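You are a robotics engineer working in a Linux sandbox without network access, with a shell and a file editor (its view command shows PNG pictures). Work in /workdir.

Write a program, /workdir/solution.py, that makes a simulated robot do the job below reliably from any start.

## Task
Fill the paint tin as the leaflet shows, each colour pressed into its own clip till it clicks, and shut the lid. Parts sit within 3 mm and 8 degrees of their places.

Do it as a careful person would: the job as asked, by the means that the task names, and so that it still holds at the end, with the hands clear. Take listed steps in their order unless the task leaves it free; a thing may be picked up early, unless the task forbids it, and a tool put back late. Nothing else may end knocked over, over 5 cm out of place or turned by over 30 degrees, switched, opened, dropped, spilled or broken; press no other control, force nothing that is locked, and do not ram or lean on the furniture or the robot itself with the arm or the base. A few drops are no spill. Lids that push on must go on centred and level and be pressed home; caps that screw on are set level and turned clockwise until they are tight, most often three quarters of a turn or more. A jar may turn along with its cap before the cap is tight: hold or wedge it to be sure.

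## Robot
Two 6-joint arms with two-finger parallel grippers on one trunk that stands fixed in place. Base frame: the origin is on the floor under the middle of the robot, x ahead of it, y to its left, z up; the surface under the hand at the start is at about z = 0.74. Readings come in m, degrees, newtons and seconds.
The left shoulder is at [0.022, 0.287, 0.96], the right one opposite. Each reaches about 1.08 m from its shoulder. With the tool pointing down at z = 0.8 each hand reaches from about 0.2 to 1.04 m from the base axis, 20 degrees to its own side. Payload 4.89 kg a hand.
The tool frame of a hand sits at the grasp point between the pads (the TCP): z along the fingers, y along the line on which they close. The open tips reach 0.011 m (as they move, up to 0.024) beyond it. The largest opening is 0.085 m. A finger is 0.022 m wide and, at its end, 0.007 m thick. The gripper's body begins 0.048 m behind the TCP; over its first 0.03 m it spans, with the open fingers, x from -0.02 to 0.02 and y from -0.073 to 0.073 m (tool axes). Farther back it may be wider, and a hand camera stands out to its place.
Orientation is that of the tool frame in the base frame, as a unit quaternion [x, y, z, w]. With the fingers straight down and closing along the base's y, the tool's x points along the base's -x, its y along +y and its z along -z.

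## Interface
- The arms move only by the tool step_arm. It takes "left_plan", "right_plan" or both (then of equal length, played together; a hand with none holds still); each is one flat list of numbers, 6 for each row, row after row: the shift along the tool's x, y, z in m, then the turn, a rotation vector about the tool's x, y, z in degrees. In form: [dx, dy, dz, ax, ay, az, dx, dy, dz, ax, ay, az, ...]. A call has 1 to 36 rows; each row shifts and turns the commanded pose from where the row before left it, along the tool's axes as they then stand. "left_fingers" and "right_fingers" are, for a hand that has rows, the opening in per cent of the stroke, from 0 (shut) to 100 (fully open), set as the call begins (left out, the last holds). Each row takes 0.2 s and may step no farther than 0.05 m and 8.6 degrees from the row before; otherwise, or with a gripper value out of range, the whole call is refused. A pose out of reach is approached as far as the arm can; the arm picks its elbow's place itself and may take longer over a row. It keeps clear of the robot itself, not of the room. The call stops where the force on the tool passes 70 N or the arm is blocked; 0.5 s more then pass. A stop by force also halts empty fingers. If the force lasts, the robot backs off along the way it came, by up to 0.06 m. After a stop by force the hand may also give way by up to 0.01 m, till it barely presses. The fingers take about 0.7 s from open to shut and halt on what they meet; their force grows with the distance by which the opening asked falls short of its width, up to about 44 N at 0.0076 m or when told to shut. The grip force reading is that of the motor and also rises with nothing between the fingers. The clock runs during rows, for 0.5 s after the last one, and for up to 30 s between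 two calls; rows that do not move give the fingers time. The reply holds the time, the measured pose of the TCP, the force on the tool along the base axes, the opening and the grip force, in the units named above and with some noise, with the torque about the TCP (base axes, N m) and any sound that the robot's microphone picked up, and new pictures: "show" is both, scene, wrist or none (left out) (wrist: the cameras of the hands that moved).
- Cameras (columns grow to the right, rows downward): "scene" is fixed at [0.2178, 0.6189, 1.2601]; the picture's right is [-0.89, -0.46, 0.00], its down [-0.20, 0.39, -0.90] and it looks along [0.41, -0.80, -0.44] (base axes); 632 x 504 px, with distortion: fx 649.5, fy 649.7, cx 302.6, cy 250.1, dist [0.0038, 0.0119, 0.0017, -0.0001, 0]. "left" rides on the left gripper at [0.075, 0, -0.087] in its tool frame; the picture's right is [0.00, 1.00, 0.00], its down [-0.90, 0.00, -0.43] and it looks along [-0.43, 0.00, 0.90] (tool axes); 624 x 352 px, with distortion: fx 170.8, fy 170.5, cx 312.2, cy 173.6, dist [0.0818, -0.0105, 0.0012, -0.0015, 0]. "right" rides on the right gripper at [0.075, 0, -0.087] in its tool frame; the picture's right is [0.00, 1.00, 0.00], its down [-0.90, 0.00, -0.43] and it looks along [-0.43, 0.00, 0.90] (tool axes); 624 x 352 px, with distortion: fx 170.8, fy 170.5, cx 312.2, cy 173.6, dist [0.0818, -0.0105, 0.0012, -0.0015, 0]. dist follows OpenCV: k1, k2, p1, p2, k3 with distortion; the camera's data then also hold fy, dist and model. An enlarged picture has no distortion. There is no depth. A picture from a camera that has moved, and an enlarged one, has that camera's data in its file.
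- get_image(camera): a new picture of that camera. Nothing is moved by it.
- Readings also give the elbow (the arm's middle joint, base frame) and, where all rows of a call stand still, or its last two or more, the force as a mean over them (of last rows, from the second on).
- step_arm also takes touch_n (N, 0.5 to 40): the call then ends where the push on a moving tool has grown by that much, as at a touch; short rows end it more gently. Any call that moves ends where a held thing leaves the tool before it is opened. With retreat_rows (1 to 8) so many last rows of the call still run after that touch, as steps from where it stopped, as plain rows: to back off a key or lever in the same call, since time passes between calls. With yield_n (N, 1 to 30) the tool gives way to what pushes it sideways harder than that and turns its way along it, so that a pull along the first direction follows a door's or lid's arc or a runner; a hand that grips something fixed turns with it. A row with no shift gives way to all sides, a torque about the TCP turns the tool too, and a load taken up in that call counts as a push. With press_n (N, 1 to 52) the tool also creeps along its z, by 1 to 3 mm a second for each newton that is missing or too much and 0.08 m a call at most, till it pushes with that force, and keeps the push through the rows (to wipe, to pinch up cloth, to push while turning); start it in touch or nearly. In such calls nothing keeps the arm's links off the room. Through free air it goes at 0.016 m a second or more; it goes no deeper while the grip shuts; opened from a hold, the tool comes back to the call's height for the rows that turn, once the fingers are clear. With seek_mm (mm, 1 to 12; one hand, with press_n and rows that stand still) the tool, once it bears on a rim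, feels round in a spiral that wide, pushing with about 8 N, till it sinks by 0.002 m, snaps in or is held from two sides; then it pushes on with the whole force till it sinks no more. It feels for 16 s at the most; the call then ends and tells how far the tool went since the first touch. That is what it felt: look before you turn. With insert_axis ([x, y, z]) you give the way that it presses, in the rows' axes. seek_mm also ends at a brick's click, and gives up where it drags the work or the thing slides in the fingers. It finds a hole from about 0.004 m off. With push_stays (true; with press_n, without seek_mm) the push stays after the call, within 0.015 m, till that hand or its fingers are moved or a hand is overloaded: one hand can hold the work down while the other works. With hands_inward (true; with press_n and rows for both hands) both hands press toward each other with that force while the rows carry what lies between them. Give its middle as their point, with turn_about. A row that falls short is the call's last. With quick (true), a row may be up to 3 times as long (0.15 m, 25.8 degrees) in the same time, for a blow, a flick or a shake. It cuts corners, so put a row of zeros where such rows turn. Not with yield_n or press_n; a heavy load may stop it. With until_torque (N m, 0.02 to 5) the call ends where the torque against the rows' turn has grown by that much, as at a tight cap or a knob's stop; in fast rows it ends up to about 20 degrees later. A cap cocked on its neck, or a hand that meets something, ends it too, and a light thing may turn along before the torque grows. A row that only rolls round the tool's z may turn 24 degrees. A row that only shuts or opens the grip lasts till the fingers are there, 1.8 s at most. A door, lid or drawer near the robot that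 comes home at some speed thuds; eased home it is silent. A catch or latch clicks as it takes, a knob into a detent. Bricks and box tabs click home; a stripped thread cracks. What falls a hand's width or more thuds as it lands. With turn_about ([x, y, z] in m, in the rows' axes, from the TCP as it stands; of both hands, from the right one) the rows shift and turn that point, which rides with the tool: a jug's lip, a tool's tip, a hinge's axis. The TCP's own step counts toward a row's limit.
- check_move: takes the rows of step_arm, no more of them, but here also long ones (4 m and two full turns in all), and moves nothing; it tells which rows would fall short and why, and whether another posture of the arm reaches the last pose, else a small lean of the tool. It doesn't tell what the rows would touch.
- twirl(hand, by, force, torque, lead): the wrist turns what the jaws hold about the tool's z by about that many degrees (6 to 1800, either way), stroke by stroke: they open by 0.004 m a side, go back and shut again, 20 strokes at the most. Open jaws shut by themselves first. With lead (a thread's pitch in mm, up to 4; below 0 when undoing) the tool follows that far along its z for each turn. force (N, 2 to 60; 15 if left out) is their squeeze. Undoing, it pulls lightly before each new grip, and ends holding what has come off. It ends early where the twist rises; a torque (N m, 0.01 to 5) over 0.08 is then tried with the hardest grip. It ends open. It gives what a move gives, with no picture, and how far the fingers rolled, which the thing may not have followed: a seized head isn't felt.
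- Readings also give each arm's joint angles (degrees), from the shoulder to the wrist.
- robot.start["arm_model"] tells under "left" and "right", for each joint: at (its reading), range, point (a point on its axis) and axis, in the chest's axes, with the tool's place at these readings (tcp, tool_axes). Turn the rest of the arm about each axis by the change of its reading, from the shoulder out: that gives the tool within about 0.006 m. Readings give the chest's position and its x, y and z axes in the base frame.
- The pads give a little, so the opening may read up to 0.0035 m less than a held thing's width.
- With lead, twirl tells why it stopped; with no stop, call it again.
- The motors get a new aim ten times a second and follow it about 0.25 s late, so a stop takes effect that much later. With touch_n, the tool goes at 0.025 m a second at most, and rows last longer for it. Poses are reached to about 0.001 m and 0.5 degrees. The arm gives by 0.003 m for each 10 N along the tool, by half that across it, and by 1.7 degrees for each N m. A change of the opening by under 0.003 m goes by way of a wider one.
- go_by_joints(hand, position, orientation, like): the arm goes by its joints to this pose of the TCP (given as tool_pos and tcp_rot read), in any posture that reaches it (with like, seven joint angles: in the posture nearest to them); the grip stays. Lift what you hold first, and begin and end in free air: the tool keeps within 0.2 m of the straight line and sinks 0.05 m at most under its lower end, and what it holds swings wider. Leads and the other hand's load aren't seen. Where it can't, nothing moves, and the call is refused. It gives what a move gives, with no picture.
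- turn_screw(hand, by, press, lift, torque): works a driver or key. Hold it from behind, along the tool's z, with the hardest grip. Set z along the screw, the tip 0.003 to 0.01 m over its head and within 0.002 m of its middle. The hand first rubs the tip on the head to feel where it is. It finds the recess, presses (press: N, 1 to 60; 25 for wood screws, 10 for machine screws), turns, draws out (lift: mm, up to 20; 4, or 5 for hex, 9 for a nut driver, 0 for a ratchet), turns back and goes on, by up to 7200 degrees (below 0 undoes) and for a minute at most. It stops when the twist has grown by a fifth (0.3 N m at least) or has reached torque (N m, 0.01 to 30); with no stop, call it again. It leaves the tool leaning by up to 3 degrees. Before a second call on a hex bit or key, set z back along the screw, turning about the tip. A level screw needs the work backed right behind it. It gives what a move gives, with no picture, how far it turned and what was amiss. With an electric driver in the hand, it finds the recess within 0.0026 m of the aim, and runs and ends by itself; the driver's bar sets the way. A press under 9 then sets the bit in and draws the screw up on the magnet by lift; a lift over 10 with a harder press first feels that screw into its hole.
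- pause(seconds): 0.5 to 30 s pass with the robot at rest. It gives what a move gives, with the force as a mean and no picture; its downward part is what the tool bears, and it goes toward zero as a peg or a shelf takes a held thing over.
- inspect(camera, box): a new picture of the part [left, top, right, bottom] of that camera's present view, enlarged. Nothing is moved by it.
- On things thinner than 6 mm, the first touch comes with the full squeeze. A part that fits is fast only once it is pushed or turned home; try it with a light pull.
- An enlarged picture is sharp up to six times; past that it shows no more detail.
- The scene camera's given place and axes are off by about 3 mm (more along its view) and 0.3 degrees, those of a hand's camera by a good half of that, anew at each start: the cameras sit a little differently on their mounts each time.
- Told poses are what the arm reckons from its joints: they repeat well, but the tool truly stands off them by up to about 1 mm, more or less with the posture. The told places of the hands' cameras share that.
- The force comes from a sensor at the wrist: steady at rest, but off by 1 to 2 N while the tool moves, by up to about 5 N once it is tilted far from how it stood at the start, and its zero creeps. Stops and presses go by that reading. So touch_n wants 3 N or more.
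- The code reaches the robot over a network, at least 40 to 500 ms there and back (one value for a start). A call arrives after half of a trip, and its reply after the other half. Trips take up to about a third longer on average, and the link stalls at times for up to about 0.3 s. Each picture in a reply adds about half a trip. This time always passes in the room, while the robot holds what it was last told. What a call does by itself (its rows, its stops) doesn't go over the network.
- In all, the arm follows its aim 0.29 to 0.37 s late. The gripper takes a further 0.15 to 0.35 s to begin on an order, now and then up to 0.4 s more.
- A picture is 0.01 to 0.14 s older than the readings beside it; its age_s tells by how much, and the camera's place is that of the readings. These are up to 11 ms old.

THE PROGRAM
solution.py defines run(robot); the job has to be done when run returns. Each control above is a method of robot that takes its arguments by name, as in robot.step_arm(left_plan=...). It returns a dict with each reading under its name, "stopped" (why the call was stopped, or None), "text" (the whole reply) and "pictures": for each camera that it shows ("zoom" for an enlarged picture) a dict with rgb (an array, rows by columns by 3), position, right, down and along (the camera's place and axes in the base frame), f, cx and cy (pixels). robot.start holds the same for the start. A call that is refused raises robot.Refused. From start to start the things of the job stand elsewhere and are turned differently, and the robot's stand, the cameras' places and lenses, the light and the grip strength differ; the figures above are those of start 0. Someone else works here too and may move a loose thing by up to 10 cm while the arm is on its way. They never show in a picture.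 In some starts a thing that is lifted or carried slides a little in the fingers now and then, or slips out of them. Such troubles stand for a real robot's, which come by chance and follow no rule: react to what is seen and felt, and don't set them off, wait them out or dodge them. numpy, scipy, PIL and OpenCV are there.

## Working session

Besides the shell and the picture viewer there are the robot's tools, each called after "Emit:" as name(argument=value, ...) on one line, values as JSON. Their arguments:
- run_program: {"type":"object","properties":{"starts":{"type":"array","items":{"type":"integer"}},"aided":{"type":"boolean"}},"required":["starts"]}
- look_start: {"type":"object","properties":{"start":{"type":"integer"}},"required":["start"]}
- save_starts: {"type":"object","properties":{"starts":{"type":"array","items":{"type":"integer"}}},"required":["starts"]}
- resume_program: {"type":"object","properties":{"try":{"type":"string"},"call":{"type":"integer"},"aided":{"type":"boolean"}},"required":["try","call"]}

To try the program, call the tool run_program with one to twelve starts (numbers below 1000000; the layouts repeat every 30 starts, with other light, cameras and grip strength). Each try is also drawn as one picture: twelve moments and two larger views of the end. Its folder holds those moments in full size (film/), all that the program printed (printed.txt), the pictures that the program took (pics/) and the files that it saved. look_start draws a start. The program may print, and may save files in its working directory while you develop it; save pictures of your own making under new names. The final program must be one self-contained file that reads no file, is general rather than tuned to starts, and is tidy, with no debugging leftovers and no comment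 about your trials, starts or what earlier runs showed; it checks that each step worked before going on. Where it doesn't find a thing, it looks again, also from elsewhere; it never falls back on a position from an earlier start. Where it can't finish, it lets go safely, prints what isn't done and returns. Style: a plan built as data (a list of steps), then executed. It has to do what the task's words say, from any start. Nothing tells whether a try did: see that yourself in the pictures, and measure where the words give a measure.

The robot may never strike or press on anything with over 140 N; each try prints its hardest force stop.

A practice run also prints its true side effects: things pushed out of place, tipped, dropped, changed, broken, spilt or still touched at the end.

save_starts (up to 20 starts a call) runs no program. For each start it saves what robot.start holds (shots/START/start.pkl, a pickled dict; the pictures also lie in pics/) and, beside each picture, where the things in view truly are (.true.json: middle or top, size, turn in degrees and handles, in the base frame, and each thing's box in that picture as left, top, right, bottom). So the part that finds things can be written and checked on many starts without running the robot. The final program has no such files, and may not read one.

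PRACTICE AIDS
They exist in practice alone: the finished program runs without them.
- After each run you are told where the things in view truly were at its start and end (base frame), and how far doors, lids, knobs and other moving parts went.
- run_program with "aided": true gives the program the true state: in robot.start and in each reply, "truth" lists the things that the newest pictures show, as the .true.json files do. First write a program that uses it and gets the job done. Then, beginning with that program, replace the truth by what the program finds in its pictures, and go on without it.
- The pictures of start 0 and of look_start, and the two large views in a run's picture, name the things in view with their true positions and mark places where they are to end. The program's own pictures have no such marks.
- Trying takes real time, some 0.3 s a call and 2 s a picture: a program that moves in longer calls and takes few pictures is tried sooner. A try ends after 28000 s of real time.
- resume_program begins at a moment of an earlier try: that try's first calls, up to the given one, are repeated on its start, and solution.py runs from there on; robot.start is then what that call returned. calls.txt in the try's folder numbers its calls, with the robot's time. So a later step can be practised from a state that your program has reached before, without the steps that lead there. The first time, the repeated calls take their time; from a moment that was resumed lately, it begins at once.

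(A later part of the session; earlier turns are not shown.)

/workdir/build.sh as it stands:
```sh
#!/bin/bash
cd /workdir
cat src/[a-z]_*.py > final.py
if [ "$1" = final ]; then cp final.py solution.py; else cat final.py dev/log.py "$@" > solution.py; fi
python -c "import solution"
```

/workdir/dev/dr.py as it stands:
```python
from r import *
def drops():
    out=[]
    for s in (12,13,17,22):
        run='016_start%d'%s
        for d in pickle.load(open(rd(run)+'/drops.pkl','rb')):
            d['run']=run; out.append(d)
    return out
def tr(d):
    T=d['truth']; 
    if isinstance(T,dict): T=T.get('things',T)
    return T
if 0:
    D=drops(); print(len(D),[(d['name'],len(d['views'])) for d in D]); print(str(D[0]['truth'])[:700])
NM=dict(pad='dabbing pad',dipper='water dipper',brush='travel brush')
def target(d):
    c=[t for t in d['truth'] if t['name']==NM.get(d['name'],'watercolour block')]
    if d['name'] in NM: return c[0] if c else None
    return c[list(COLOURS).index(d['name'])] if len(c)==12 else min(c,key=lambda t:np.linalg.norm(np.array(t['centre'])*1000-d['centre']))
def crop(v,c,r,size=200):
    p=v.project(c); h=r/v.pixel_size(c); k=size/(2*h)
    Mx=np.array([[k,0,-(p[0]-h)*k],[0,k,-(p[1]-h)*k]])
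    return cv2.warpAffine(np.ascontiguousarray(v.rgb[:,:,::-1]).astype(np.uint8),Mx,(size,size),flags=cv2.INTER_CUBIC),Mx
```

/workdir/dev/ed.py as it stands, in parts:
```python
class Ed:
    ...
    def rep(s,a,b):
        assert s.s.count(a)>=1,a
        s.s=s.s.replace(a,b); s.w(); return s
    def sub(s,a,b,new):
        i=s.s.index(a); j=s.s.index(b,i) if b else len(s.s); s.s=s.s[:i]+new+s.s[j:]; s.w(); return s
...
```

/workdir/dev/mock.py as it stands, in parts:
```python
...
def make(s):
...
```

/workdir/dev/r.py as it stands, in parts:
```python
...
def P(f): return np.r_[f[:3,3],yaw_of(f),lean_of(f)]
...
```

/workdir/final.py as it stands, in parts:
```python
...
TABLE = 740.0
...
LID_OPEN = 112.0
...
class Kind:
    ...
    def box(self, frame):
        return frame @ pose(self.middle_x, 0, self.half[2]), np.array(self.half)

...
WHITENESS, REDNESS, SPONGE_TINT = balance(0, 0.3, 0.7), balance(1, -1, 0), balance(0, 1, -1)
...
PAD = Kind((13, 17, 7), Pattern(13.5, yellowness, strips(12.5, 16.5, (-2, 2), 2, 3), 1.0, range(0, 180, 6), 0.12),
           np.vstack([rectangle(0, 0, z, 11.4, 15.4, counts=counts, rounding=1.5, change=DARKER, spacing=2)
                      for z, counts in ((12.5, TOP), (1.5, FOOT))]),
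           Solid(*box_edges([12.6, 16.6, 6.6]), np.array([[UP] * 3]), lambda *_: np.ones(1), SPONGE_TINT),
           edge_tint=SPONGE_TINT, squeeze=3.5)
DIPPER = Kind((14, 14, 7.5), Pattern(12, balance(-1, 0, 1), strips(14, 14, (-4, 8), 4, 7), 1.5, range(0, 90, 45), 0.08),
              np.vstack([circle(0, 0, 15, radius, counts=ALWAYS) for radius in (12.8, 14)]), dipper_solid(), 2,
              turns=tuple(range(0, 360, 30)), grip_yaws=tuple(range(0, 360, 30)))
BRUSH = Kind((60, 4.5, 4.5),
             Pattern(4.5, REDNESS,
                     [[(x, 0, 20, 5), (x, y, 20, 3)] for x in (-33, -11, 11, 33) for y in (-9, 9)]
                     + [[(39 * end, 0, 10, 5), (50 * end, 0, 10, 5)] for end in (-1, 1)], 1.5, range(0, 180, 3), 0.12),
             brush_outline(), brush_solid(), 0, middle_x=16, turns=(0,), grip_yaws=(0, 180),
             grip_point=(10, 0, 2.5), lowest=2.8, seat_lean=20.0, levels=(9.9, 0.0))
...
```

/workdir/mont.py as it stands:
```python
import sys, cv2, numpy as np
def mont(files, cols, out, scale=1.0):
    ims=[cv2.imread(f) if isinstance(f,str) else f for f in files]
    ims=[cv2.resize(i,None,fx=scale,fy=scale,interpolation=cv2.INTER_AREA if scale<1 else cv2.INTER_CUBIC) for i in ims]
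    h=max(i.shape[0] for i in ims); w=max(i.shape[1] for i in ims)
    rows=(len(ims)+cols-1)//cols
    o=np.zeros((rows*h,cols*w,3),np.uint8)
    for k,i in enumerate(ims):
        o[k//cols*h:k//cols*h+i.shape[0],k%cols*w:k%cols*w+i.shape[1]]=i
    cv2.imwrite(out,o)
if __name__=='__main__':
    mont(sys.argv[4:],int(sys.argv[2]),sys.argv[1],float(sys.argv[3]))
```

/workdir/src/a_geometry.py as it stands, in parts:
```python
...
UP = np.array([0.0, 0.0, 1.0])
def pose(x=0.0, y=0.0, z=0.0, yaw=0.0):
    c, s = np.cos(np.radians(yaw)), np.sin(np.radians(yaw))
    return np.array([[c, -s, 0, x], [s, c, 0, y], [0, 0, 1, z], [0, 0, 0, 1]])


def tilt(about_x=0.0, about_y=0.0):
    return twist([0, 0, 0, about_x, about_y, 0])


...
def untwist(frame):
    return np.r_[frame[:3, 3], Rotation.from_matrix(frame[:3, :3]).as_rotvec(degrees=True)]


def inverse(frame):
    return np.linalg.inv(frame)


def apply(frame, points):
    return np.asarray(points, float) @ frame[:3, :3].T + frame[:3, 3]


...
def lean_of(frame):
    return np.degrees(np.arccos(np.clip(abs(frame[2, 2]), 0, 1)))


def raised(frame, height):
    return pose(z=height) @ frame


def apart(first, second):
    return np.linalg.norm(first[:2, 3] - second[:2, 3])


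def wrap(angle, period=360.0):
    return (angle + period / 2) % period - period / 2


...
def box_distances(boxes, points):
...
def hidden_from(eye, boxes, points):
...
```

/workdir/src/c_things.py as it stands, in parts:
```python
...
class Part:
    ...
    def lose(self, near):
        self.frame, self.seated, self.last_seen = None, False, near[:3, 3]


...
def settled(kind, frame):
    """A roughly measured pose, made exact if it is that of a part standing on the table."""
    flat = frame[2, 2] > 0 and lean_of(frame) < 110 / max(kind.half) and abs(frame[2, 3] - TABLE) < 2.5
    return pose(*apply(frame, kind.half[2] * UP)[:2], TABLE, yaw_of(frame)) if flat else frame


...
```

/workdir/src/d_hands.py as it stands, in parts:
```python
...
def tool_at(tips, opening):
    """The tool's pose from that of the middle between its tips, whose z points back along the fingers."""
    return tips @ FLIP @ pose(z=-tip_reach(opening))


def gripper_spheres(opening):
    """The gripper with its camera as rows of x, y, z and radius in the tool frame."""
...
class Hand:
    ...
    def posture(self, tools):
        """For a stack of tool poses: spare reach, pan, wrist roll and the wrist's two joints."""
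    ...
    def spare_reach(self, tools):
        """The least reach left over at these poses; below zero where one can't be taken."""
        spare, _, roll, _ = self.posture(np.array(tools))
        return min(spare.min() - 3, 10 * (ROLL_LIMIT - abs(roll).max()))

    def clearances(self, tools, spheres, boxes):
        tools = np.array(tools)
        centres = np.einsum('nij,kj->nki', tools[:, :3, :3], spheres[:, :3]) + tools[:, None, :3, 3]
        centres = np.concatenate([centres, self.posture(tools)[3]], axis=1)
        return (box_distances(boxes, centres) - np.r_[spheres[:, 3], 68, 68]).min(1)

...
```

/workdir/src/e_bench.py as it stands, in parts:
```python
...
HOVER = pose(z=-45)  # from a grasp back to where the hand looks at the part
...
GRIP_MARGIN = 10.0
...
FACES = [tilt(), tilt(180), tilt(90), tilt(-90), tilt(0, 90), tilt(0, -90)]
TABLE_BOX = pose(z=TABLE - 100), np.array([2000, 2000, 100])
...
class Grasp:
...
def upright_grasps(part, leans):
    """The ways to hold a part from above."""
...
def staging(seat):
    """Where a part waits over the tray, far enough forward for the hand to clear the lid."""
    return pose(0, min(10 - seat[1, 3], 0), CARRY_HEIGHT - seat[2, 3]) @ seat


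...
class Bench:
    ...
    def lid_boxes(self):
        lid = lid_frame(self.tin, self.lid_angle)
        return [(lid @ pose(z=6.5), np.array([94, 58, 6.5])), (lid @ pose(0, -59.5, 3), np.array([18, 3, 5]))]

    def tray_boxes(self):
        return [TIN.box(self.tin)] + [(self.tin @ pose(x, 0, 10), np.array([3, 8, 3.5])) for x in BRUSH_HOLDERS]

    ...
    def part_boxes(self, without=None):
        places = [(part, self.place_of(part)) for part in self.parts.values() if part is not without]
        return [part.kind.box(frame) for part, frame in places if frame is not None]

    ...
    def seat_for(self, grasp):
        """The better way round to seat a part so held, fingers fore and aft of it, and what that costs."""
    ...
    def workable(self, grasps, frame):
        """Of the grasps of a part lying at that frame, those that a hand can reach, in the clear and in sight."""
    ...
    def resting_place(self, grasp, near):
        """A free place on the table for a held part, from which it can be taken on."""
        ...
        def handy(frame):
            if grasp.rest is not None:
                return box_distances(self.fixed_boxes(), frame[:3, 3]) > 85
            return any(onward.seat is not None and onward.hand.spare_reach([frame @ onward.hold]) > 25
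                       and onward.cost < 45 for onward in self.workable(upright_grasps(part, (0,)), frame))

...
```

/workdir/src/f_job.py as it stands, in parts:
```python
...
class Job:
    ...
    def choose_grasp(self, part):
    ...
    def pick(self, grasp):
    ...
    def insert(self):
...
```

```bash
cd /workdir; cat dev/log.py dev/mock.py dev/ed.py dev/t7.py; cat dev/e6.py; ls dev runs shots
```

```text
# ---- development logging (not part of the final program)
import time as _time, functools as _ft, pickle as _pk, traceback as _tb
np.set_printoptions(precision=2,suppress=True,linewidth=200)
_S={'n':0,'t':0,'pic':0}
_F=[None]
def _log(*a):
    if _F[0] is None: _F[0]=open('log.txt','w')
    print('%4d %6.1f'%(_S['n'],_S['t']),*a,file=_F[0],flush=True)
def _p(f): return None if f is None else np.r_[f[:3,3],yaw_of(f),lean_of(f)]
_call=Link.call
def _c(self,control,**kw):
    r=_call(self,control,**kw); _S['n']+=1; _S['t']=r.get('time',_S['t'])
    h=[l for l in r['text'].splitlines() if l.startswith('heard')]
    if r.get('stopped') or h:
        n='right' if 'right_plan' in kw else 'left'
        _log('   ',control,'stopped:',str(r.get('stopped')).replace('the force on the tool changed by as much','TOUCH').replace('stopped in row','')[:110],h,np.array(r.get(n+'_tool_pos'))*1000,r.get(n+'_force'),r.get(n+'_opening'))
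    return r
Link.call=_c
_enl=Hand.enlarge
def _e(self,box):
    v=_enl(self,box); v.n=_S['n']; pic=dict(self.link.readings['pictures']['zoom'])
    pic['rgb']=cv2.imencode('.png',pic['rgb'])[1]
    _pk.dump(dict(pic=pic,mount=self.mount,tool=self.tool,opening=self.opening),open('p%04d.pkl'%v.n,'wb')); return v
Hand.enlarge=_e
_KN=lambda k:{id(BLOCK):'block',id(PAD):'pad',id(DIPPER):'dipper',id(BRUSH):'brush',id(TIN):'tin'}.get(id(k),'tin')
_meas=measure
def measure(view,kind,guess,boxes,*a,**k):
    m=_meas(view,kind,guess,boxes,*a,**k)
    who=(["?"]+[f.name for f in _tb.extract_stack()[:-1] if hasattr(Job,f.name)])[-1]
    with open('meas.pkl','ab') as f: _pk.dump(dict(n=view.n,kind=_KN(kind),guess=guess,boxes=boxes,a=a,k=k,frame=m.frame,share=min(m.shares),who=who),f)
    _log('    measure',who,_KN(kind),'q',np.array(m.shares),_p(m.frame),'d',untwist(inverse(guess)@m.frame))
    if who=='check_hold': _log('       free',untwist(inverse(guess)@_meas(view,kind,m.frame,boxes,1,1,FREE).frame),'level',untwist(inverse(guess)@_meas(view,kind,m.frame,boxes,1,1,LEVEL).frame)[:3])
    return m
_lf=locate_fallen
def locate_fallen(views,kind,*a):
    f,s=_lf(views,kind,*a); _log('    fallen',[v.n for v in views],'score %.2f'%s,kind.box(f)[0][:3,3],'tilt %.0f'%np.degrees(np.arccos(f[2,2])))
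    _pk.dump(([v.n for v in views],_KN(kind),a,f,s),open('f%04d.pkl'%_S['n'],'wb')); return f,s
_fc=face_colour
def face_colour(view,frame,*a):
    c=_fc(view,frame,*a); _log('    colour',c,colour_name(c),frame[:2,3]); return c
_cal=Hand.calibrate
def _cl(self):
    _cal(self); _log('calibrate',self.name,self.calibrated,untwist(self.camera@self.mount@inverse(self.camera))[:3])
Hand.calibrate=_cl
def _wrap(name):
    f=getattr(Job,name)
    @_ft.wraps(f)
    def g(self,*a,**k):
        d=[(x.part.name,x.hand.name,x.width,'lean %.0f'%lean_of(x.part.frame@x.hold),x.seat is not None,round(x.cost),None if x.rest is None else 'rest %.0f'%x.rest[2,2]) if isinstance(x,Grasp) else x.name if isinstance(x,Part) else x for x in a if isinstance(x,(str,int,float,Grasp,Part))]
        _log(name,*d,'cpu %.0f'%_time.process_time())
        try: r=f(self,*a,**k)
        except Trouble as e:
            if not getattr(e,'seen',0): _log('TROUBLE',name,e); e.seen=1
            raise
        if name=='calibrate': _log('  mount',untwist(self.hand.mount),_p(self.bench.tin))
        if name=='map_room': _log('  room',[(f[:3,3],h) for f,h in self.bench.room])
        if name=='lid_height': _log('  lid',r)
        if name=='pick': _log('  opening',self.hand.opening)
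        if name=='press_home' and self.held: _log('  home',r,untwist(inverse(a[0])@self.hand.tool@inverse(self.held.hold)))
        return r
    setattr(Job,name,g)
for _n in 'find_tin map_room calibrate search pick set_down insert press_home fit swing_lid shut_lid park check_seated secure_clips recover lid_height review look_closely find_again'.split():
    if hasattr(Job,_n): _wrap(_n)
PLAN=[(a,getattr(Job,b.__name__),c) for a,b,c in PLAN]
from r import *
LEAF=dict(enumerate([(900,-113),(812,-62),(836,-167),(850,-111),(845,-197),(832,-185),(800,-122),(892,-184),(850,-110),(898,-112),(790,-90),(900,-122),(896,-196),(820,-30),(994,-115),(805,-135),(895,-192),(855,-247),(880,-87),(785,-210),(798,-73),(905,-135),(810,-103),(796,-108),(796,-108),(798,-162),(806,-124),(906,-141),(796,-121),(850,-110)]))
F=pickle.load(open('/workdir/dev/foot.pkl','rb'))
class Rb: pass
def make(s):
    rb=Rb(); rb.start=pickle.load(open(f'/workdir/shots/{s}/start.pkl','rb')); job=Job(rb); b=job.bench
    th=truth(s); b.tin=[p for n,p in th if n=='paint tin'][0]
    for part,p in zip(b.parts.values(),[p for n,p in th if n=='watercolour block']): part.frame=p
    for n,p in th:
        if n=='dabbing pad': b.parts['pad'].frame=p
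        if n=='water dipper': b.parts['dipper'].frame=p
        if n=='travel brush':
            p=p@pose(-16); p[2,3]=749.9; b.parts['brush'].frame=p; b.brush_rest=[(p@pose(16,0,-2.4),np.array([50,15,7.5]))]
    x,y=LEAF[s]
    b.room=[(pose(x,y,740)@twist([0,0,0,0,30,0])@pose(20,0,153),np.array([20,218,153.])),(pose(600,F[s][3]-100,740,-90),np.array([100,1000,1000.]))]
    b.known_table=[f[:2,3] for f,_ in b.part_boxes()]
    job.hand=job.hands[0]
    return job
class Ed:
    def __init__(s,n):
        import glob; s.f=glob.glob('/workdir/src/%s_*.py'%n)[0] if len(n)==1 else n; s.s=open(s.f).read()
    def rep(s,a,b):
        assert s.s.count(a)>=1,a
        s.s=s.s.replace(a,b); s.w(); return s
    def sub(s,a,b,new):
        i=s.s.index(a); j=s.s.index(b,i) if b else len(s.s); s.s=s.s[:i]+new+s.s[j:]; s.w(); return s
    def w(s): open(s.f,'w').write(s.s)
import os; os.environ['OMP_NUM_THREADS']='1'; os.environ['OPENBLAS_NUM_THREADS']='1'
from dr import *
import time
from multiprocessing import Pool
cv2.setNumThreads(1)
D=drops()
def one(run):
    known={}; out=[]
    for i,d in enumerate(D):
        if d['run']!=run: continue
        b=Bench([]); b.tin=d['tin']; b.room=d['room']; b.brush_rest=d['rest']
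        for n,p in b.parts.items(): p.seated=n in d['seated']; p.frame=d['frames'][n] if d['frames'][n] is not None else known.get(n)
        part=b.parts[d['name']]; vs=[V(run,n) for n in d['views']]; t0=time.time()
        f,s=locate_fallen(vs,part.kind,d['centre'],65,b.fixed_boxes()+b.brush_rest,[x for x in b.part_boxes(part) if x[1][1]!=15 or x[1][0]!=50])
        known[d['name']]=f; t=target(d); mid=f@pose(z=part.kind.half[2]); ow=pose(yaw=180) if part.kind is BRUSH else tilt(0,180)
        ev=[np.mean([mark_score(v,part.kind.solid,w) for v in vs]) for w in (mid,mid@ow)]
        part.frame=f
        s2=locate_fallen(vs,part.kind,d['centre'],65,b.fixed_boxes()+b.brush_rest,b.part_boxes()[1:])[1] if len(sys.argv)>1 else 0
        out.append((i,f,'%2d %-7s s %.2f (%.2f) err %s tilt %3.0f/%3d ev %.2f %.2f %.0fs'%(i,d['name'],s,s2,(part.kind.box(f)[0][:3,3]-1000*np.array(t['centre'])).round(1),np.degrees(np.arccos(f[2,2])),t['tilt'],*ev,time.time()-t0)))
    return out
R=sum(Pool(2).map(one,sorted({d['run'] for d in D})),[])
for i,f,t in R: print(t)
pickle.dump(R,open('t7.pkl','wb'))


def run(robot):
    job=Job(robot); job.find_tin(); job.find_parts(); b=job.bench
    rng=np.random.default_rng(int(abs(b.tin[0,3]*100)))
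    names=list(b.parts); rng.shuffle(names)
    seat=[n for n in COLOURS if n in [m for m in names if m in COLOURS][:5]]
    for n in seat: job.fit(n)
    spots=[(-70,25),(-60,-35),(-10,-10),(30,35),(70,-20),(25,-55),None,None,None,None]; rng.shuffle(spots)
    out=[]
    for n,sp in zip([n for n in names if n not in seat],spots):
        part=b.parts[n]
        try:
            if part.frame is None: continue
            f0=part.frame; g=job.choose_grasp(part); job.pick(g); h=job.hand
            p=f0[:3,3] if sp is None else apply(b.tin,[*(np.array(sp)+rng.uniform(-8,8,2)),0])
            for _ in range(60):
                t=pose(p[0],p[1],TABLE+38,rng.uniform(0,360))@tilt(*rng.uniform(-1,1,2)*((35,60) if sp is None else (5,5)))@g.hold
                if h.spare_reach([t])>5 and h.clearances([t],gripper_spheres(45),b.boxes())[0]>6: break
            job.travel(t); job.held=None; h.move(opening=g.width+12,still=3)
            c=np.r_[p[:2]+rng.uniform(-20,20,2),TABLE+15]; ns=[]
            for t in b.close_viewpoints(h,c):
                job.travel(t,STROKE); ns.append(h.look(c+grid((-75,75),(-75,75),0).reshape(-1,3)).n)
            r=job.link.call('get_image',camera=h.name)
            out.append(dict(name=n,centre=c,views=ns,tin=b.tin,seated=[q.name for q in b.parts.values() if q.seated],frames={q.name:q.frame for q in b.parts.values()},room=b.room,rest=b.brush_rest,truth=r.get('truth'),hand=h.name))
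            _pk.dump(out,open('drops.pkl','wb'))
        except Trouble as e:
            print(n,e)
            try: job.recover()
            except Trouble: pass
dev:
V.pkl
base.py
common.py
dr.py
e1.py
e2.py
e3.py
e4.py
e5.py
e6.py
ed.py
feas.py
fg.py
foot.pkl
foot.py
foot2.py
geo.py
lay.py
lid.py
log.py
m.py
mm.py
mock.py
r.py
sp.py
sv.py
t1.py
t2.py
t3.py
t4.py
t5.py
t6.py
t7.out
t7.pkl
t7.py
wall.py

runs:
003_start0
004_start0
005_start0
006_start0
007_start0
008_start3
009_start3
010_start14
010_start23
010_start25
010_start28
010_start3
010_start9
011_start0
012_start0
012_start31
012_start52
013_start0
014_start0
015_start1
015_start2
015_start4
015_start5
015_start7
015_start8
016_start12
016_start13
016_start17
016_start22

shots:
0
1
10
11
12
13
14
15
16
17
18
19
2
20
21
22
23
24
25
26
27
28
29
3
4
5
6
7
8
9
```

```bash
cd /workdir; ./build.sh; cat dev/r.py; sleep 45; cat dev/t7.out
```

```text
import sys,pickle,glob; sys.path.insert(0,'/workdir'); sys.path.insert(0,'/workdir/dev')
from final import *
from lay import truth
from mont import mont
np.set_printoptions(precision=2,suppress=True,linewidth=200)
K=dict(block=BLOCK,pad=PAD,dipper=DIPPER,brush=BRUSH,tin=TIN)
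def rd(run): return sorted(glob.glob('/workdir/runs/%s'%run)+glob.glob('/workdir/runs/%s_*'%run))[-1]
def V(run,n):
    d=pickle.load(open(rd(run)+'/p%04d.pkl'%n,'rb')); p=dict(d['pic']); p['rgb']=cv2.imdecode(p['rgb'],1)
    v=View(p,d['mount']); v.tool=d['tool']; v.opening=d['opening']; v.n=n; v.mount=d['mount']; v.age=p['age_s']; return v
def M(run):
    out=[]
    with open(rd(run)+'/meas.pkl','rb') as f:
        while True:
            try: out.append(pickle.load(f))
            except EOFError: return out
def P(f): return np.r_[f[:3,3],yaw_of(f),lean_of(f)]
def draw(v,m=None,txt=''):
    im=np.ascontiguousarray(v.rgb[:,:,::-1].astype(np.uint8))
    if m is not None and len(m.points):
        lim=max(0.7,0.3/v.pixel_size(m.frame[:3,3]))
        for (u,w),e in zip(v.project(apply(m.frame,m.points)),m.errors(m.frame)):
            cv2.circle(im,(int(round(u)),int(round(w))),1,(0,255,0) if abs(e)<lim else (0,0,255),-1)
    im=np.ascontiguousarray(im[::-1,::-1]); cv2.putText(im,'%d %s'%(v.n,txt),(3,14),0,0.5,(0,255,255),1); return im
if __name__=='__main__':
    run=sys.argv[1]; ms=M(run); ims=[]
    for n in map(int,sys.argv[4:]):
        v=V(run,n); c=[m for m in ms if m['n']==n]
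        if c:
            m=max(c,key=lambda m:m['share']); ims.append(draw(v,match_outline(v,m['frame'],K[m['kind']].outline,0.35,m['boxes']),'%s %s %.2f'%(m['who'],m['kind'],m['share'])))
        else: ims.append(draw(v))
    mont(ims,int(sys.argv[2]),'/workdir/v/a.png',float(sys.argv[3]))
 0 pad     s 0.62 (0.28) err [1.  2.8 0.2] tilt  91/ 90 ev 0.14 0.00 22s
 1 dipper  s 0.83 (0.58) err [-1.6  0.2  0.8] tilt  13/ 12 ev 0.56 0.00 20s
 2 red     s 0.96 (0.59) err [0.4 1.3 0.6] tilt  92/ 90 ev 0.16 0.03 27s
 3 purple  s 0.99 (0.59) err [0.8 0.5 0.4] tilt   2/  0 ev 0.66 0.00 29s
 4 brush   s 0.90 (0.55) err [-0.6  0.7  1.1] tilt   2/ 54 ev 0.51 -0.51 20s
 5 teal    s 1.05 (0.67) err [-0.9  1.8 -0.1] tilt   4/  0 ev 0.24 0.00 26s
 6 tan     s 0.96 (0.54) err [ 0.4 -0.4 -0.4] tilt   3/  0 ev 0.39 0.00 27s
 7 orange  s 0.90 (0.72) err [-0.4  0.   0.2] tilt  93/ 91 ev 0.13 -0.09 29s
 8 brush   s 0.76 (0.46) err [-1.3  1.   1.5] tilt   2/147 ev 0.39 -0.39 24s
 9 brown   s 0.98 (0.73) err [-1.   0.6  0.2] tilt   5/  0 ev 0.64 0.00 27s
10 green   s 1.02 (0.60) err [-1.2  0.6  1.4] tilt   3/  0 ev 0.57 0.00 28s
11 dipper  s 0.94 (0.71) err [-1.8  1.1  0.6] tilt  68/ 66 ev 0.13 0.00 22s
12 teal    s 1.00 (0.55) err [-1.7  0.7  0.5] tilt   3/  0 ev 0.34 0.00 26s
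13 blue    s 0.95 (0.74) err [-0.8  1.1  0.5] tilt 170/168 ev 0.00 -0.63 27s
14 red     s 0.95 (0.45) err [-1.3  0.5  1.1] tilt  90/ 90 ev 0.06 -0.01 28s
15 yellow  s 1.05 (0.75) err [-1.4  0.9  0.2] tilt  10/  4 ev 0.65 0.00 28s
16 pad     s 0.68 (0.30) err [1.5 1.1 0.7] tilt   1/  0 ev 1.00 0.00 22s
17 brown   s 0.96 (0.67) err [ 0.6  0.9 -0.2] tilt  13/ 10 ev 0.68 0.00 28s
18 dipper  s 0.94 (0.63) err [1.  0.8 0.6] tilt   2/  0 ev 0.55 0.00 22s
19 pink    s 0.95 (0.59) err [ 1.1  0.4 -0.1] tilt   2/  0 ev 0.18 0.00 28s
20 red     s 0.84 (0.73) err [1.3 0.3 0.8] tilt  90/ 90 ev 0.00 -0.01 28s
21 green   s 0.99 (0.52) err [1.3 0.5 1.2] tilt   2/  0 ev 0.64 0.00 28s
22 brush   s 0.79 (0.56) err [1.9 0.5 0.8] tilt   0/150 ev 0.72 -0.72 23s
23 black   s 0.83 (0.73) err [0.9 1.6 0.5] tilt 161/157 ev 0.00 -0.38 32s
24 blue    s 1.00 (0.54) err [0.7 0.7 0.4] tilt   3/  0 ev 0.45 0.00 33s
25 grey    s 0.95 (0.68) err [ 1.4  0.6 -0.1] tilt   5/  4 ev 0.43 0.00 33s
26 dipper  s 0.89 (0.72) err [ 0.3  0.6 -0.8] tilt 166/165 ev 0.00 -0.11 24s
27 pad     s 0.76 (0.42) err [ 0.   0.7 -0.3] tilt   1/  0 ev 1.00 0.00 20s
28 teal    s 1.01 (0.76) err [0.4 1.1 0.3] tilt   4/  0 ev 0.34 0.00 31s
29 red     s 1.05 (0.68) err [0.7 0.7 0.5] tilt 179/180 ev 0.00 -0.28 29s
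30 tan     s 0.97 (0.59) err [-0.2  0.6  0.1] tilt 179/180 ev 0.00 -0.13 28s
31 green   s 0.98 (0.68) err [0.7 0.5 0. ] tilt  89/ 89 ev 0.04 -0.04 28s
32 blue    s 1.02 (0.69) err [ 0.8  0.1 -0.1] tilt  13/ 10 ev 0.25 0.00 32s
33 grey    s 0.91 (0.72) err [0.  0.9 0.7] tilt  90/ 90 ev 0.01 0.03 34s
34 purple  s 0.98 (0.74) err [0.3 0.7 0.4] tilt 164/164 ev 0.00 -0.24 36s
35 brush   s 0.90 (0.58) err [0.3 0.3 0.9] tilt   0/ 34 ev 0.70 -0.70 22s
```

```bash
cd /workdir; python - <<'E'
import sys; sys.path.insert(0,'dev')
from ed import Ed
e=Ed('c')
e.rep("- 0.3, 0.7)","- 0.3, 0.79)").rep("- 0.3, 0.65)","- 0.3, 0.77)").rep("0.55, REDNESS","0.66, REDNESS").rep("0.45, SPONGE_TINT","0.5, SPONGE_TINT")
E
./build.sh; cat dev/dr.py; cat > dev/t8.py <<'E'
from dr import *
from mock import make
import time
D=drops(); R={i:f for i,f,_ in pickle.load(open('t7.pkl','rb'))}
known={}
for i,d in enumerate(D):
    s=int(d['run'].split('start')[1]); job=make(s); b=job.bench
    b.tin=d['tin']; b.room=d['room']; b.brush_rest=d['rest']
    for n,p in b.parts.items(): p.seated=n in d['seated']; p.frame=d['frames'][n]
    part=b.parts[d['name']]; part.frame=settled(part.kind,R[i]); t0=time.time()
    line='%2d %-7s at %s tilt %3.0f:'%(i,part.name,(inverse(b.tin)@part.kind.box(part.frame)[0])[:3,3].round(0),np.degrees(np.arccos(part.frame[2,2])))
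    for k in range(5):
        g=job.choose_grasp(part)
        if g is None:
            b.lid_angle=56+15; g=job.choose_grasp(part); line+=' LID'
            if g is None: line+=' NONE'; break
        line+=' [%s w%.0f steep %.0f cost %.0f %s]'%(g.hand.name[0],g.width,lean_of(part.frame@g.hold),g.cost,'seat' if g.seat is not None else 'regrip' if g.rest is None else 'rest %.0f'%g.rest[2,2])
        if g.seat is not None: break
        f0=part.frame; part.lose(near=f0)
        try: f=b.resting_place(g,raised(f0,32))
        except Trouble as e: line+=' NOPLACE'; break
        line+=' ->%.0f'%apart(f,f0)
        part.frame=settled(part.kind,f); b.lid_angle=LID_OPEN
    print(line,'%.0fs'%(time.time()-t0),flush=True)
E
cd dev; timeout 550 python t8.py
```

```text
from r import *
def drops():
    out=[]
    for s in (12,13,17,22):
        run='016_start%d'%s
        for d in pickle.load(open(rd(run)+'/drops.pkl','rb')):
            d['run']=run; out.append(d)
    return out
def tr(d):
    T=d['truth']; 
    if isinstance(T,dict): T=T.get('things',T)
    return T
if 0:
    D=drops(); print(len(D),[(d['name'],len(d['views'])) for d in D]); print(str(D[0]['truth'])[:700])
NM=dict(pad='dabbing pad',dipper='water dipper',brush='travel brush')
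def target(d):
    c=[t for t in d['truth'] if t['name']==NM.get(d['name'],'watercolour block')]
    if d['name'] in NM: return c[0] if c else None
    return c[list(COLOURS).index(d['name'])] if len(c)==12 else min(c,key=lambda t:np.linalg.norm(np.array(t['centre'])*1000-d['centre']))
def crop(v,c,r,size=200):
    p=v.project(c); h=r/v.pixel_size(c); k=size/(2*h)
    Mx=np.array([[k,0,-(p[0]-h)*k],[0,k,-(p[1]-h)*k]])
    return cv2.warpAffine(np.ascontiguousarray(v.rgb[:,:,::-1]).astype(np.uint8),Mx,(size,size),flags=cv2.INTER_CUBIC),Mx
 0 pad     at [ 37. -75.  13.] tilt  91: [r w34 steep 44 cost 66 rest -1] ->116 [r w34 steep 15 cost 13 rest -1] ->0 [r w34 steep 15 cost 13 rest -1] ->0 [r w34 steep 15 cost 13 rest -1] ->0 [r w34 steep 15 cost 13 rest -1] ->0 35s
 1 dipper  at [-55. -34.  16.] tilt  13: [r w28 steep 4 cost 30 rest 1] ->127 [r w28 steep 0 cost 4 seat] 11s
 2 red     at [ 215. -185.   10.] tilt  92: [l w30 steep 47 cost 48 rest 1] ->45 [r w30 steep 0 cost 2 seat] 6s
 3 purple  at [168. -41.   6.] tilt   0: [r w30 steep 0 cost 28 seat] 0s
 4 brush   at [ 44. -25.  15.] tilt   2: [r w9 steep 8 cost 80 seat] 0s
 5 teal    at [-150.  -57.    6.] tilt   0: [r w30 steep 0 cost 2 seat] 0s
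 6 tan     at [-112. -180.    6.] tilt   0: [r w30 steep 0 cost 2 seat] 0s
 7 orange  at [13. 20. 18.] tilt  93: [r w12 steep 18 cost 210 rest 0] ->164 [r w30 steep 0 cost 159 rest 0] ->0 [r w30 steep 0 cost 159 rest 0] ->0 [r w30 steep 0 cost 159 rest 0] ->0 [r w30 steep 0 cost 159 rest 0] ->0 24s
 8 brush   at [-108.  -55.    4.] tilt   0: LID NONE 0s
 9 brown   at [ 66. -16.  15.] tilt   5: [r w30 steep 5 cost 33 rest 1] ->128 [r w30 steep 0 cost 3 seat] 5s
10 green   at [  24. -197.    6.] tilt   0: [r w30 steep 0 cost 3 seat] 0s
11 dipper  at [ 30. -65.  16.] tilt  68: [r w28 steep 23 cost 23 rest 1] ->104 [r w28 steep 0 cost 3 seat] 5s
12 teal    at [-168.  -41.    6.] tilt   0: [r w30 steep 0 cost 3 seat] 0s
13 blue    at [46. 38. 16.] tilt 170: LID NONE 5s
14 red     at [  70. -324.   10.] tilt  90: [r w30 steep 45 cost 47 rest 1] ->54 [r w30 steep 0 cost 3 seat] 5s
15 yellow  at [-85.  30.  16.] tilt  10: [r w30 steep 35 cost 77 rest 1] ->114 [r w30 steep 0 cost 3 seat] 2s
16 pad     at [-44. -94.   7.] tilt   0: [r w34 steep 0 cost 20 seat] 0s
17 brown   at [ 68. -27.  14.] tilt  13: [r w19 steep 2 cost 39 rest 1] ->118 [r w30 steep 0 cost 0 seat] 3s
18 dipper  at [-73.  20.  26.] tilt   2: [r w28 steep 2 cost 14 rest 1] ->195 [r w28 steep 0 cost 6 seat] 9s
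19 pink    at [317. -78.   6.] tilt   0: [r w30 steep 0 cost 0 seat] 0s
20 red     at [39. 28. 21.] tilt  90: [r w19 steep 45 cost 106 rest 1] ->177 [r w30 steep 0 cost 0 seat] 10s
21 green   at [ 203. -114.    6.] tilt   0: [r w30 steep 0 cost 0 seat] 0s
22 brush   at [-54. -83.   4.] tilt   0: [r w9 steep 20 cost 87 seat] 0s
23 black   at [10. -1. 18.] tilt 161: [r w30 steep 29 cost 217 rest 0] ->164 [r w30 steep 45 cost 49 rest 1] ->6 [r w30 steep 0 cost 20 seat] 10s
24 blue    at [160. -13.   6.] tilt   0: [r w30 steep 0 cost 20 seat] 0s
25 grey    at [ 22. -48.  16.] tilt   5: [r w30 steep 5 cost 28 rest 1] ->111 [r w30 steep 0 cost 0 seat] 6s
26 dipper  at [ 28. -83.  10.] tilt 166: [r w28 steep 44 cost 380 rest -1] ->84 [r w28 steep 45 cost 182 rest 0] ->8 [r w15 steep 0 cost 172 rest 0] ->0 [r w28 steep 45 cost 31 rest 1] ->8 [r w28 steep 0 cost 4 seat] 36s
27 pad     at [ -56. -197.    7.] tilt   0: [r w34 steep 0 cost 4 seat] 0s
28 teal    at [ 74. -14.  15.] tilt   4: [r w30 steep 4 cost 29 rest 1] ->136 [r w30 steep 0 cost 2 seat] 5s
29 red     at [134. -38.   6.] tilt 179: [r w19 steep 46 cost 201 rest 0] ->64 [r w19 steep 45 cost 45 rest 1] ->50 [r w30 steep 0 cost 2 seat] 13s
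30 tan     at [178.  35.   6.] tilt 179: [r w19 steep 46 cost 201 rest 0] ->44 [r w19 steep 45 cost 50 rest 1] ->6 [r w30 steep 0 cost 2 seat] 12s
31 green   at [33. 30. 18.] tilt  89: [r w30 steep 11 cost 189 rest 0] ->151 [r w30 steep 45 cost 47 rest 1] ->56 [r w30 steep 0 cost 2 seat] 9s
32 blue    at [-66. -39.  15.] tilt  13: [r w19 steep 5 cost 38 rest 1] ->131 [r w30 steep 0 cost 4 seat] 3s
33 grey    at [-0. -3. 21.] tilt  90: [r w19 steep 0 cost 171 rest 0] ->166 [r w19 steep 45 cost 49 rest 1] ->6 [r w30 steep 0 cost 2 seat] 18s
34 purple  at [-59.  -5.  18.] tilt 164: [r w19 steep 31 cost 270 rest 0] ->133 [r w19 steep 45 cost 50 rest 1] ->6 [r w30 steep 0 cost 2 seat] 10s
35 brush   at [  -8. -116.   15.] tilt   0: [r w9 steep 0 cost 2 seat] 0s
```

```bash
cd /workdir; python - <<'E'
import sys; sys.path.insert(0,'dev')
from ed import Ed
e=Ed('c')
e.rep('''    @property
    def tumbled(self):
        """Whether it has to be stood on the table before it can be taken to its seat."""
        return self.kind is not BRUSH and (self.frame[2, 2] < 0.9999 or abs(self.frame[2, 3] - TABLE) > 0.1)

''','')
e.rep('''def face_colour(''','''def tumbled(kind, frame):
    """Whether a part that lies so has to be stood on the table before it can be taken to its seat."""
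    return kind is not BRUSH and (frame[2, 2] < 0.9999 or abs(frame[2, 3] - TABLE) > 0.1)


def face_colour(''')
e.rep("    grip_point: tuple = (0, 0, 7)  # of the finger tips\n","    grip_xs: tuple = (0,)  # of the finger tips; only the first leaves them room at the seat\n    grip_z: float = 7.0\n")
e.rep("grip_point=(10, 0, 2.5),","grip_xs=(10, -10, 30, -30), grip_z=2.5,")
e=Ed('e')
e.sub("def upright_grasps(","def staging(",'''def upright_grasps(part, leans=(0,)):
    """The ways to hold a part from above."""
    kind = part.kind
    for lean, x, yaw in product(leans, kind.grip_xs, kind.grip_yaws):
        width = 2 * kind.half[0 if yaw % 180 else 1]
        tips = pose(x, 0, max(kind.grip_z, 1.5 + 11 * abs(np.sin(np.radians(lean)))), yaw) @ tilt(about_y=lean)
        yield Grasp(part, tool_at(tips, width), width, 3 * abs(lean), central=x == kind.grip_xs[0])


@cache
def turning_grasps(part, face):
    """The ways to hold a part with that face up; taken aslant and set down aslant the other way, it turns over."""
    kind, middle, grasps = part.kind, pose(z=part.kind.half[2]), []
    body = np.array(list(product(np.linspace(-0.9, 0.9, 9), repeat=3))) * kind.half
    for yaw, lean, roll in product(range(0, 360, 15), range(-75, 76, 15), (0, 90, -90)):
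        turn = FACES[face] @ pose(yaw=yaw) @ tilt(about_y=lean)
        radial = kind is DIPPER and abs(turn[2, 1]) < 0.1
        askew = 0 if radial else abs(wrap(yaw, 90))
        if abs(lean + roll) > 45 or (askew and abs(lean) > 15):
            continue
        width = 2 * (kind.half[0] if radial else abs(turn[:3, 1]) @ kind.half)
        rest = tilt(about_y=lean + roll) @ turn.T
        rest = raised(rest, kind.half[abs(rest[2, :3]).argmax()])
        turns_left = 1 - (abs(rest[2, 2]) if kind is PAD else rest[2, 2])
        for back, aside in product((-1, 1, 3, 5, 8), (0, -3, 3, -6, 6)):
            tips = turn @ pose(aside, 0, back)
            x, _, z = apply(inverse(tips), body * UP if radial else body).T
            covered = np.mean((abs(x) < 11) & (z > 0))
            cost = 150 * turns_left + rest[2, 3] + 2 * askew + 100 * max(0.5 - covered, 0) + abs(aside) / 3
            if covered > 0.2 and apply(rest @ tips, [[-11, 0, 0], [11, 0, 0]])[:, 2].min() > 1.2:
                grasps.append(Grasp(part, tool_at(middle @ tips, width), width, cost, rest=rest @ inverse(middle)))
    return grasps


def righting_grasps(part, frame):
    """The ways to hold a part that lies tumbled at a frame, the best first."""
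    face = int(np.argmax([(frame @ face)[2, 2] for face in FACES]))
    grasps = [replace(grasp, cost=grasp.cost + 0.4 * lean_of(frame @ grasp.hold))
              for grasp in turning_grasps(part, face) if (frame @ grasp.hold)[2, 2] < -0.61]
    return sorted(grasps, key=lambda grasp: grasp.cost)


''')
e.rep("    cost: float\n","    cost: float\n    central: bool = False  # whether the fingers are where the seat leaves room for them\n")
e.sub("    def workable(","    def resting_place(",'''    def workable(self, part, frame, grasps):
        """Of the grasps of a part lying at that frame, those that a hand can reach, in the clear and in sight."""
        boxes = [box for box in self.boxes(without=part)
                 if box_distances([box], frame[:3, 3]) < (500 if max(box[1]) > 90 else 180)]
        for grasp, hand in product(grasps, self.hands):
            tools = [frame @ grasp.hold @ pose(z=back) for back in np.linspace(0, 2 * HOVER[2, 3], 11)]
            spheres = gripper_spheres(grasp.width + GRIP_MARGIN)
            if hand.spare_reach(tools) < 2 or hand.clearances(tools[:1], spheres, boxes + [TABLE_BOX])[0] < 0.8:
                continue
            room = hand.clearances(tools, spheres, boxes).min()
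            grasp = replace(grasp, hand=hand, cost=grasp.cost + 4 * max(10 - room, 0) + 30 * max(3 - room, 0))
            if grasp.rest is None:
                eye = (tools[0] @ HOVER @ hand.camera)[:3, 3]
                hidden = hidden_from(eye, boxes, apply(frame, part.kind.outline[:, :3])).mean()
                grasp.seat, seat_cost = self.seat_for(grasp)
                grasp.cost += seat_cost + 100 * hidden + 500 * (hidden > 0.3)
            if room > 0.8 and grasp.cost < 500:
                yield grasp

''')
e.rep("        for turn in grasp.part.kind.turns:\n            seat = grasp","        for turn in grasp.part.kind.turns if grasp.central else ():\n            seat = grasp")
e.sub("        def handy(frame):","        for space, spot, turn",'''        def handy(frame):
            grasps = righting_grasps(part, frame)[:24] if tumbled(part.kind, frame) else list(upright_grasps(part))
            return any(onward.cost < grasps[0].cost + 45 and onward.hand.spare_reach([frame @ onward.hold]) > 25
                       for onward in self.workable(part, frame, grasps))

''')
e=Ed('d')
e.rep("def gripper_spheres(opening):","@cache\ndef gripper_spheres(opening):")
e=Ed('a')
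e.rep("combinations, product","combinations, islice, product")
e=Ed('f')
e.sub("    def choose_grasp(","    def pick(",'''    def choose_grasp(self, part):
        def doubt(grasp):
            tool = part.frame @ grasp.hold
            return grasp.cost + 40 * sum(abs(untwist(inverse(miss) @ tool)).max() < 12 for miss in part.misses)

        def effort(grasp):
            roll = grasp.hand.posture((part.frame @ grasp.hold)[None])[2][0]
            return doubt(grasp) + abs(roll) / 30 + 12 * (grasp.hand is not self.hand) + 14 * (grasp.hand.name == 'left')

        if tumbled(part.kind, part.frame):
            grasps = righting_grasps(part, part.frame)
        else:
            grasps = upright_grasps(part, range(-40, 41, 10))
        return min(islice(self.bench.workable(part, part.frame, sorted(grasps, key=doubt)), 80), key=effort, default=None)

''')
E
./build.sh; cd dev; sed -i 's/part.frame=settled(part.kind,f); b.lid_angle/f=f@pose(z=14)@tilt(180) if part.kind is PAD and f[2,2]<-.9 else f; part.frame=settled(part.kind,f); b.lid_angle/' t8.py;  timeout 550 python t8.py
```

```text
 0 pad     at [ 37. -75.  13.] tilt  91: [r w34 steep 44 cost 66 rest -1] ->122 [r w34 steep 0 cost 4 seat] 1s
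 1 dipper  at [-55. -34.  16.] tilt  13: [r w28 steep 4 cost 32 rest 1] ->77 [r w28 steep 0 cost 4 seat] 1s
 2 red     at [ 215. -185.   10.] tilt  92: [l w30 steep 47 cost 49 rest 1] ->45 [r w30 steep 0 cost 2 seat] 0s
 3 purple  at [168. -41.   6.] tilt   0: [r w30 steep 0 cost 28 seat] 0s
 4 brush   at [ 44. -25.  15.] tilt   2: [r w9 steep 8 cost 80 seat] 0s
 5 teal    at [-150.  -57.    6.] tilt   0: [r w30 steep 0 cost 2 seat] 0s
 6 tan     at [-112. -180.    6.] tilt   0: [r w30 steep 0 cost 2 seat] 0s
 7 orange  at [13. 20. 18.] tilt  93: [r w12 steep 4 cost 210 rest 0] ->147 [l w30 steep 45 cost 48 rest 1] ->6 [r w30 steep 0 cost 2 seat] 1s
 8 brush   at [-108.  -55.    4.] tilt   0: [r w9 steep 0 cost 68 regrip] ->83 [r w9 steep 0 cost 3 seat] 1s
 9 brown   at [ 66. -16.  15.] tilt   5: [r w30 steep 5 cost 33 rest 1] ->98 [r w30 steep 0 cost 3 seat] 1s
10 green   at [  24. -197.    6.] tilt   0: [r w30 steep 0 cost 3 seat] 0s
11 dipper  at [ 30. -65.  16.] tilt  68: [r w28 steep 23 cost 24 rest 1] ->83 [r w28 steep 0 cost 3 seat] 1s
12 teal    at [-168.  -41.    6.] tilt   0: [r w30 steep 0 cost 3 seat] 0s
13 blue    at [46. 38. 16.] tilt 170: LID NONE 2s
14 red     at [  70. -324.   10.] tilt  90: [r w30 steep 45 cost 48 rest 1] ->54 [r w30 steep 0 cost 3 seat] 0s
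15 yellow  at [-85.  30.  16.] tilt  10: [r w30 steep 35 cost 77 rest 1] ->79 [r w30 steep 0 cost 3 seat] 1s
16 pad     at [-44. -94.   7.] tilt   0: [r w34 steep 0 cost 20 seat] 0s
17 brown   at [ 68. -27.  14.] tilt  13: [r w19 steep 2 cost 40 rest 1] ->93 [r w30 steep 0 cost 0 seat] 1s
18 dipper  at [-73.  20.  26.] tilt   2: [r w28 steep 2 cost 16 rest 1] ->206 [r w28 steep 0 cost 6 seat] 1s
19 pink    at [317. -78.   6.] tilt   0: [r w30 steep 0 cost 0 seat] 0s
20 red     at [39. 28. 21.] tilt  90: [r w19 steep 45 cost 106 rest 1] ->153 [r w30 steep 0 cost 0 seat] 1s
21 green   at [ 203. -114.    6.] tilt   0: [r w30 steep 0 cost 0 seat] 0s
22 brush   at [-54. -83.   4.] tilt   0: [r w9 steep 0 cost 72 regrip] ->162 [r w9 steep 0 cost 0 seat] 0s
23 black   at [10. -1. 18.] tilt 161: [r w30 steep 29 cost 218 rest 0] ->143 [r w30 steep 45 cost 48 rest 1] ->6 [r w30 steep 0 cost 20 seat] 1s
24 blue    at [160. -13.   6.] tilt   0: [r w30 steep 0 cost 20 seat] 0s
25 grey    at [ 22. -48.  16.] tilt   5: [r w30 steep 5 cost 28 rest 1] ->69 [r w30 steep 0 cost 0 seat] 1s
26 dipper  at [ 28. -83.  10.] tilt 166: [r w28 steep 44 cost 380 rest -1] NOPLACE 16s
27 pad     at [ -56. -197.    7.] tilt   0: [r w34 steep 0 cost 4 seat] 0s
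28 teal    at [ 74. -14.  15.] tilt   4: [r w30 steep 4 cost 29 rest 1] ->136 [r w30 steep 0 cost 2 seat] 1s
29 red     at [134. -38.   6.] tilt 179: [r w19 steep 46 cost 201 rest 0] ->34 [r w19 steep 45 cost 47 rest 1] ->6 [r w30 steep 0 cost 2 seat] 1s
30 tan     at [178.  35.   6.] tilt 179: [r w19 steep 46 cost 202 rest 0] ->44 [r w19 steep 45 cost 50 rest 1] ->26 [r w30 steep 0 cost 2 seat] 1s
31 green   at [33. 30. 18.] tilt  89: [r w30 steep 11 cost 189 rest 0] ->124 [r w30 steep 45 cost 48 rest 1] ->19 [r w30 steep 0 cost 2 seat] 1s
32 blue    at [-66. -39.  15.] tilt  13: [r w19 steep 5 cost 39 rest 1] ->86 [r w30 steep 0 cost 4 seat] 1s
33 grey    at [-0. -3. 21.] tilt  90: [r w19 steep 0 cost 171 rest 0] ->142 [r w19 steep 45 cost 47 rest 1] ->19 [r w30 steep 0 cost 2 seat] 1s
34 purple  at [-59.  -5.  18.] tilt 164: [r w19 steep 31 cost 272 rest 0] ->109 [r w19 steep 45 cost 60 rest 1] ->6 [r w30 steep 0 cost 2 seat] 1s
35 brush   at [  -8. -116.   15.] tilt   0: [r w9 steep 0 cost 2 seat] 0s
```

```bash
cd /workdir/dev; cat > t9.py <<'E'
from dr import *
from mock import make
D=drops(); R={i:f for i,f,_ in pickle.load(open('t7.pkl','rb'))}
for i in (13,26):
    d=D[i]
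    s=int(d['run'].split('start')[1]); job=make(s); b=job.bench
    b.tin=d['tin']; b.room=d['room']; b.brush_rest=d['rest']
    for n,p in b.parts.items(): p.seated=n in d['seated']; p.frame=d['frames'][n]
    part=b.parts[d['name']]; part.frame=settled(part.kind,R[i]); print(P(b.tin),d['seated'],untwist(inverse(b.tin)@part.frame), P(inverse(b.tin)@part.frame))
    G=righting_grasps(part,part.frame); print(len(G)); h=job.hands[0]
    if i==26:
        part.frame=pose(550,-250,755)@tilt(180); G=righting_grasps(part,part.frame)
    for g in G[:6]+G[6::len(G)//14]:
        t=part.frame@g.hold; sp=gripper_spheres(g.width+10)
        print('%.0f w%.0f st %.0f reach %.0f lid %.1f tray %.1f parts %.1f room %.1f table %.1f'%(g.cost,g.width,lean_of(t),h.spare_reach([t]),*[h.clearances([t],sp,x)[0] for x in (b.lid_boxes(),b.tray_boxes(),b.part_boxes(part),b.room,[TABLE_BOX])]))
E
python t9.py
```

```text
[ 692.41 -134.91  740.    -82.35    0.  ] ['orange', 'pink', 'purple', 'tan', 'black'] [ 44.63  37.69  21.29 113.59 134.    13.42] [ 44.63  37.69  21.29 -80.79   9.53]
1010
178 w30 st 43 reach -5 lid -16.7 tray -5.4 parts -7.7 room 166.5 table 2.5
178 w30 st 43 reach -109 lid -16.7 tray -5.4 parts -7.7 room 154.8 table 2.5
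179 w30 st 43 reach -7 lid -16.1 tray -5.2 parts -6.0 room 163.6 table 0.5
179 w30 st 43 reach -109 lid -16.1 tray -5.2 parts -6.0 room 152.1 table 0.5
179 w19 st 36 reach 205 lid -13.4 tray -1.8 parts 11.2 room 73.4 table 8.2
179 w19 st 36 reach 205 lid -13.4 tray -1.8 parts 11.2 room 73.4 table 8.2
180 w30 st 48 reach 232 lid 17.2 tray -4.4 parts -8.4 room 179.3 table 1.6
203 w30 st 48 reach 233 lid 19.0 tray -1.4 parts -4.8 room 180.6 table 8.6
321 w30 st 10 reach -92 lid -2.6 tray 3.1 parts -4.1 room 238.1 table 13.1
334 w30 st 15 reach 146 lid -9.0 tray 2.5 parts -4.7 room 255.0 table 12.5
343 w34 st 17 reach 142 lid -13.6 tray -1.4 parts -6.7 room 259.2 table 8.6
349 w34 st 10 reach 220 lid 8.9 tray 1.0 parts -6.1 room 233.9 table 11.0
356 w26 st 24 reach 188 lid -8.3 tray 0.5 parts 7.9 room 265.0 table 10.5
363 w26 st 25 reach 222 lid -0.8 tray 2.5 parts 3.5 room 274.9 table 12.9
371 w35 st 10 reach 103 lid -3.5 tray 1.6 parts -3.7 room 222.4 table 11.6
377 w31 st 10 reach 213 lid -7.7 tray 0.9 parts -0.3 room 239.6 table 10.9
386 w31 st 10 reach 216 lid -4.6 tray 2.4 parts 4.1 room 234.6 table 13.6
393 w35 st 10 reach 104 lid -4.3 tray 4.0 parts -2.2 room 225.4 table 14.0
403 w31 st 23 reach 174 lid -9.6 tray 2.7 parts 5.7 room 261.2 table 12.7
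417 w35 st 8 reach 162 lid -13.4 tray 5.2 parts 0.0 room 206.4 table 13.7
[631.59 -88.62 740.   -95.43   0.  ] ['yellow', 'orange', 'pink', 'brown', 'black'] [ 27.   -81.41  17.49 145.07 -91.96  18.05] [ 27.   -81.41  17.49 115.28  14.03]
2498
182 w28 st 45 reach 210 lid 26.5 tray 25.2 parts -4.1 room 140.9 table 0.2
182 w28 st 45 reach 235 lid 55.4 tray 28.9 parts -1.4 room 166.9 table 0.2
182 w28 st 45 reach 271 lid 62.7 tray 32.7 parts 3.1 room 177.8 table 0.2
182 w28 st 45 reach 313 lid 79.4 tray 29.8 parts 6.0 room 193.9 table 0.2
182 w28 st 45 reach 271 lid 94.8 tray 24.6 parts 9.2 room 213.2 table 0.2
182 w28 st 45 reach 224 lid 106.8 tray 21.6 parts 14.0 room 224.2 table 0.2
182 w28 st 45 reach 175 lid 117.3 tray 23.0 parts 9.7 room 228.9 table 0.2
184 w28 st 45 reach -3 lid 1.0 tray 8.1 parts 6.0 room 116.2 table 4.4
190 w28 st 45 reach 176 lid 116.5 tray 27.9 parts 15.9 room 227.4 table 5.8
211 w28 st 45 reach 240 lid 61.6 tray 48.4 parts 9.3 room 54.7 table 0.9
308 w28 st 0 reach 224 lid 103.3 tray 43.9 parts 19.0 room 138.2 table 7.5
314 w28 st 15 reach 225 lid 103.8 tray 53.0 parts 6.6 room 85.6 table 5.7
316 w28 st 15 reach 263 lid 97.2 tray 63.2 parts 2.5 room 188.0 table 6.5
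320 w28 st 30 reach -13 lid 132.3 tray 46.5 parts 9.3 room 109.2 table 3.9
325 w28 st 30 reach 110 lid 131.7 tray 56.7 parts 4.5 room 64.8 table 4.1
326 w28 st 0 reach 230 lid 112.8 tray 54.0 parts 4.1 room 140.8 table 11.5
331 w28 st 15 reach 162 lid 133.4 tray 58.2 parts 5.0 room 95.7 table 8.0
332 w28 st 15 reach 278 lid 90.0 tray 47.3 parts 13.9 room 106.0 table 7.2
337 w28 st 0 reach 223 lid 106.6 tray 43.4 parts 22.1 room 139.9 table 13.5
349 w28 st 30 reach -7 lid 77.7 tray 43.8 parts 20.6 room 109.6 table 8.9
```

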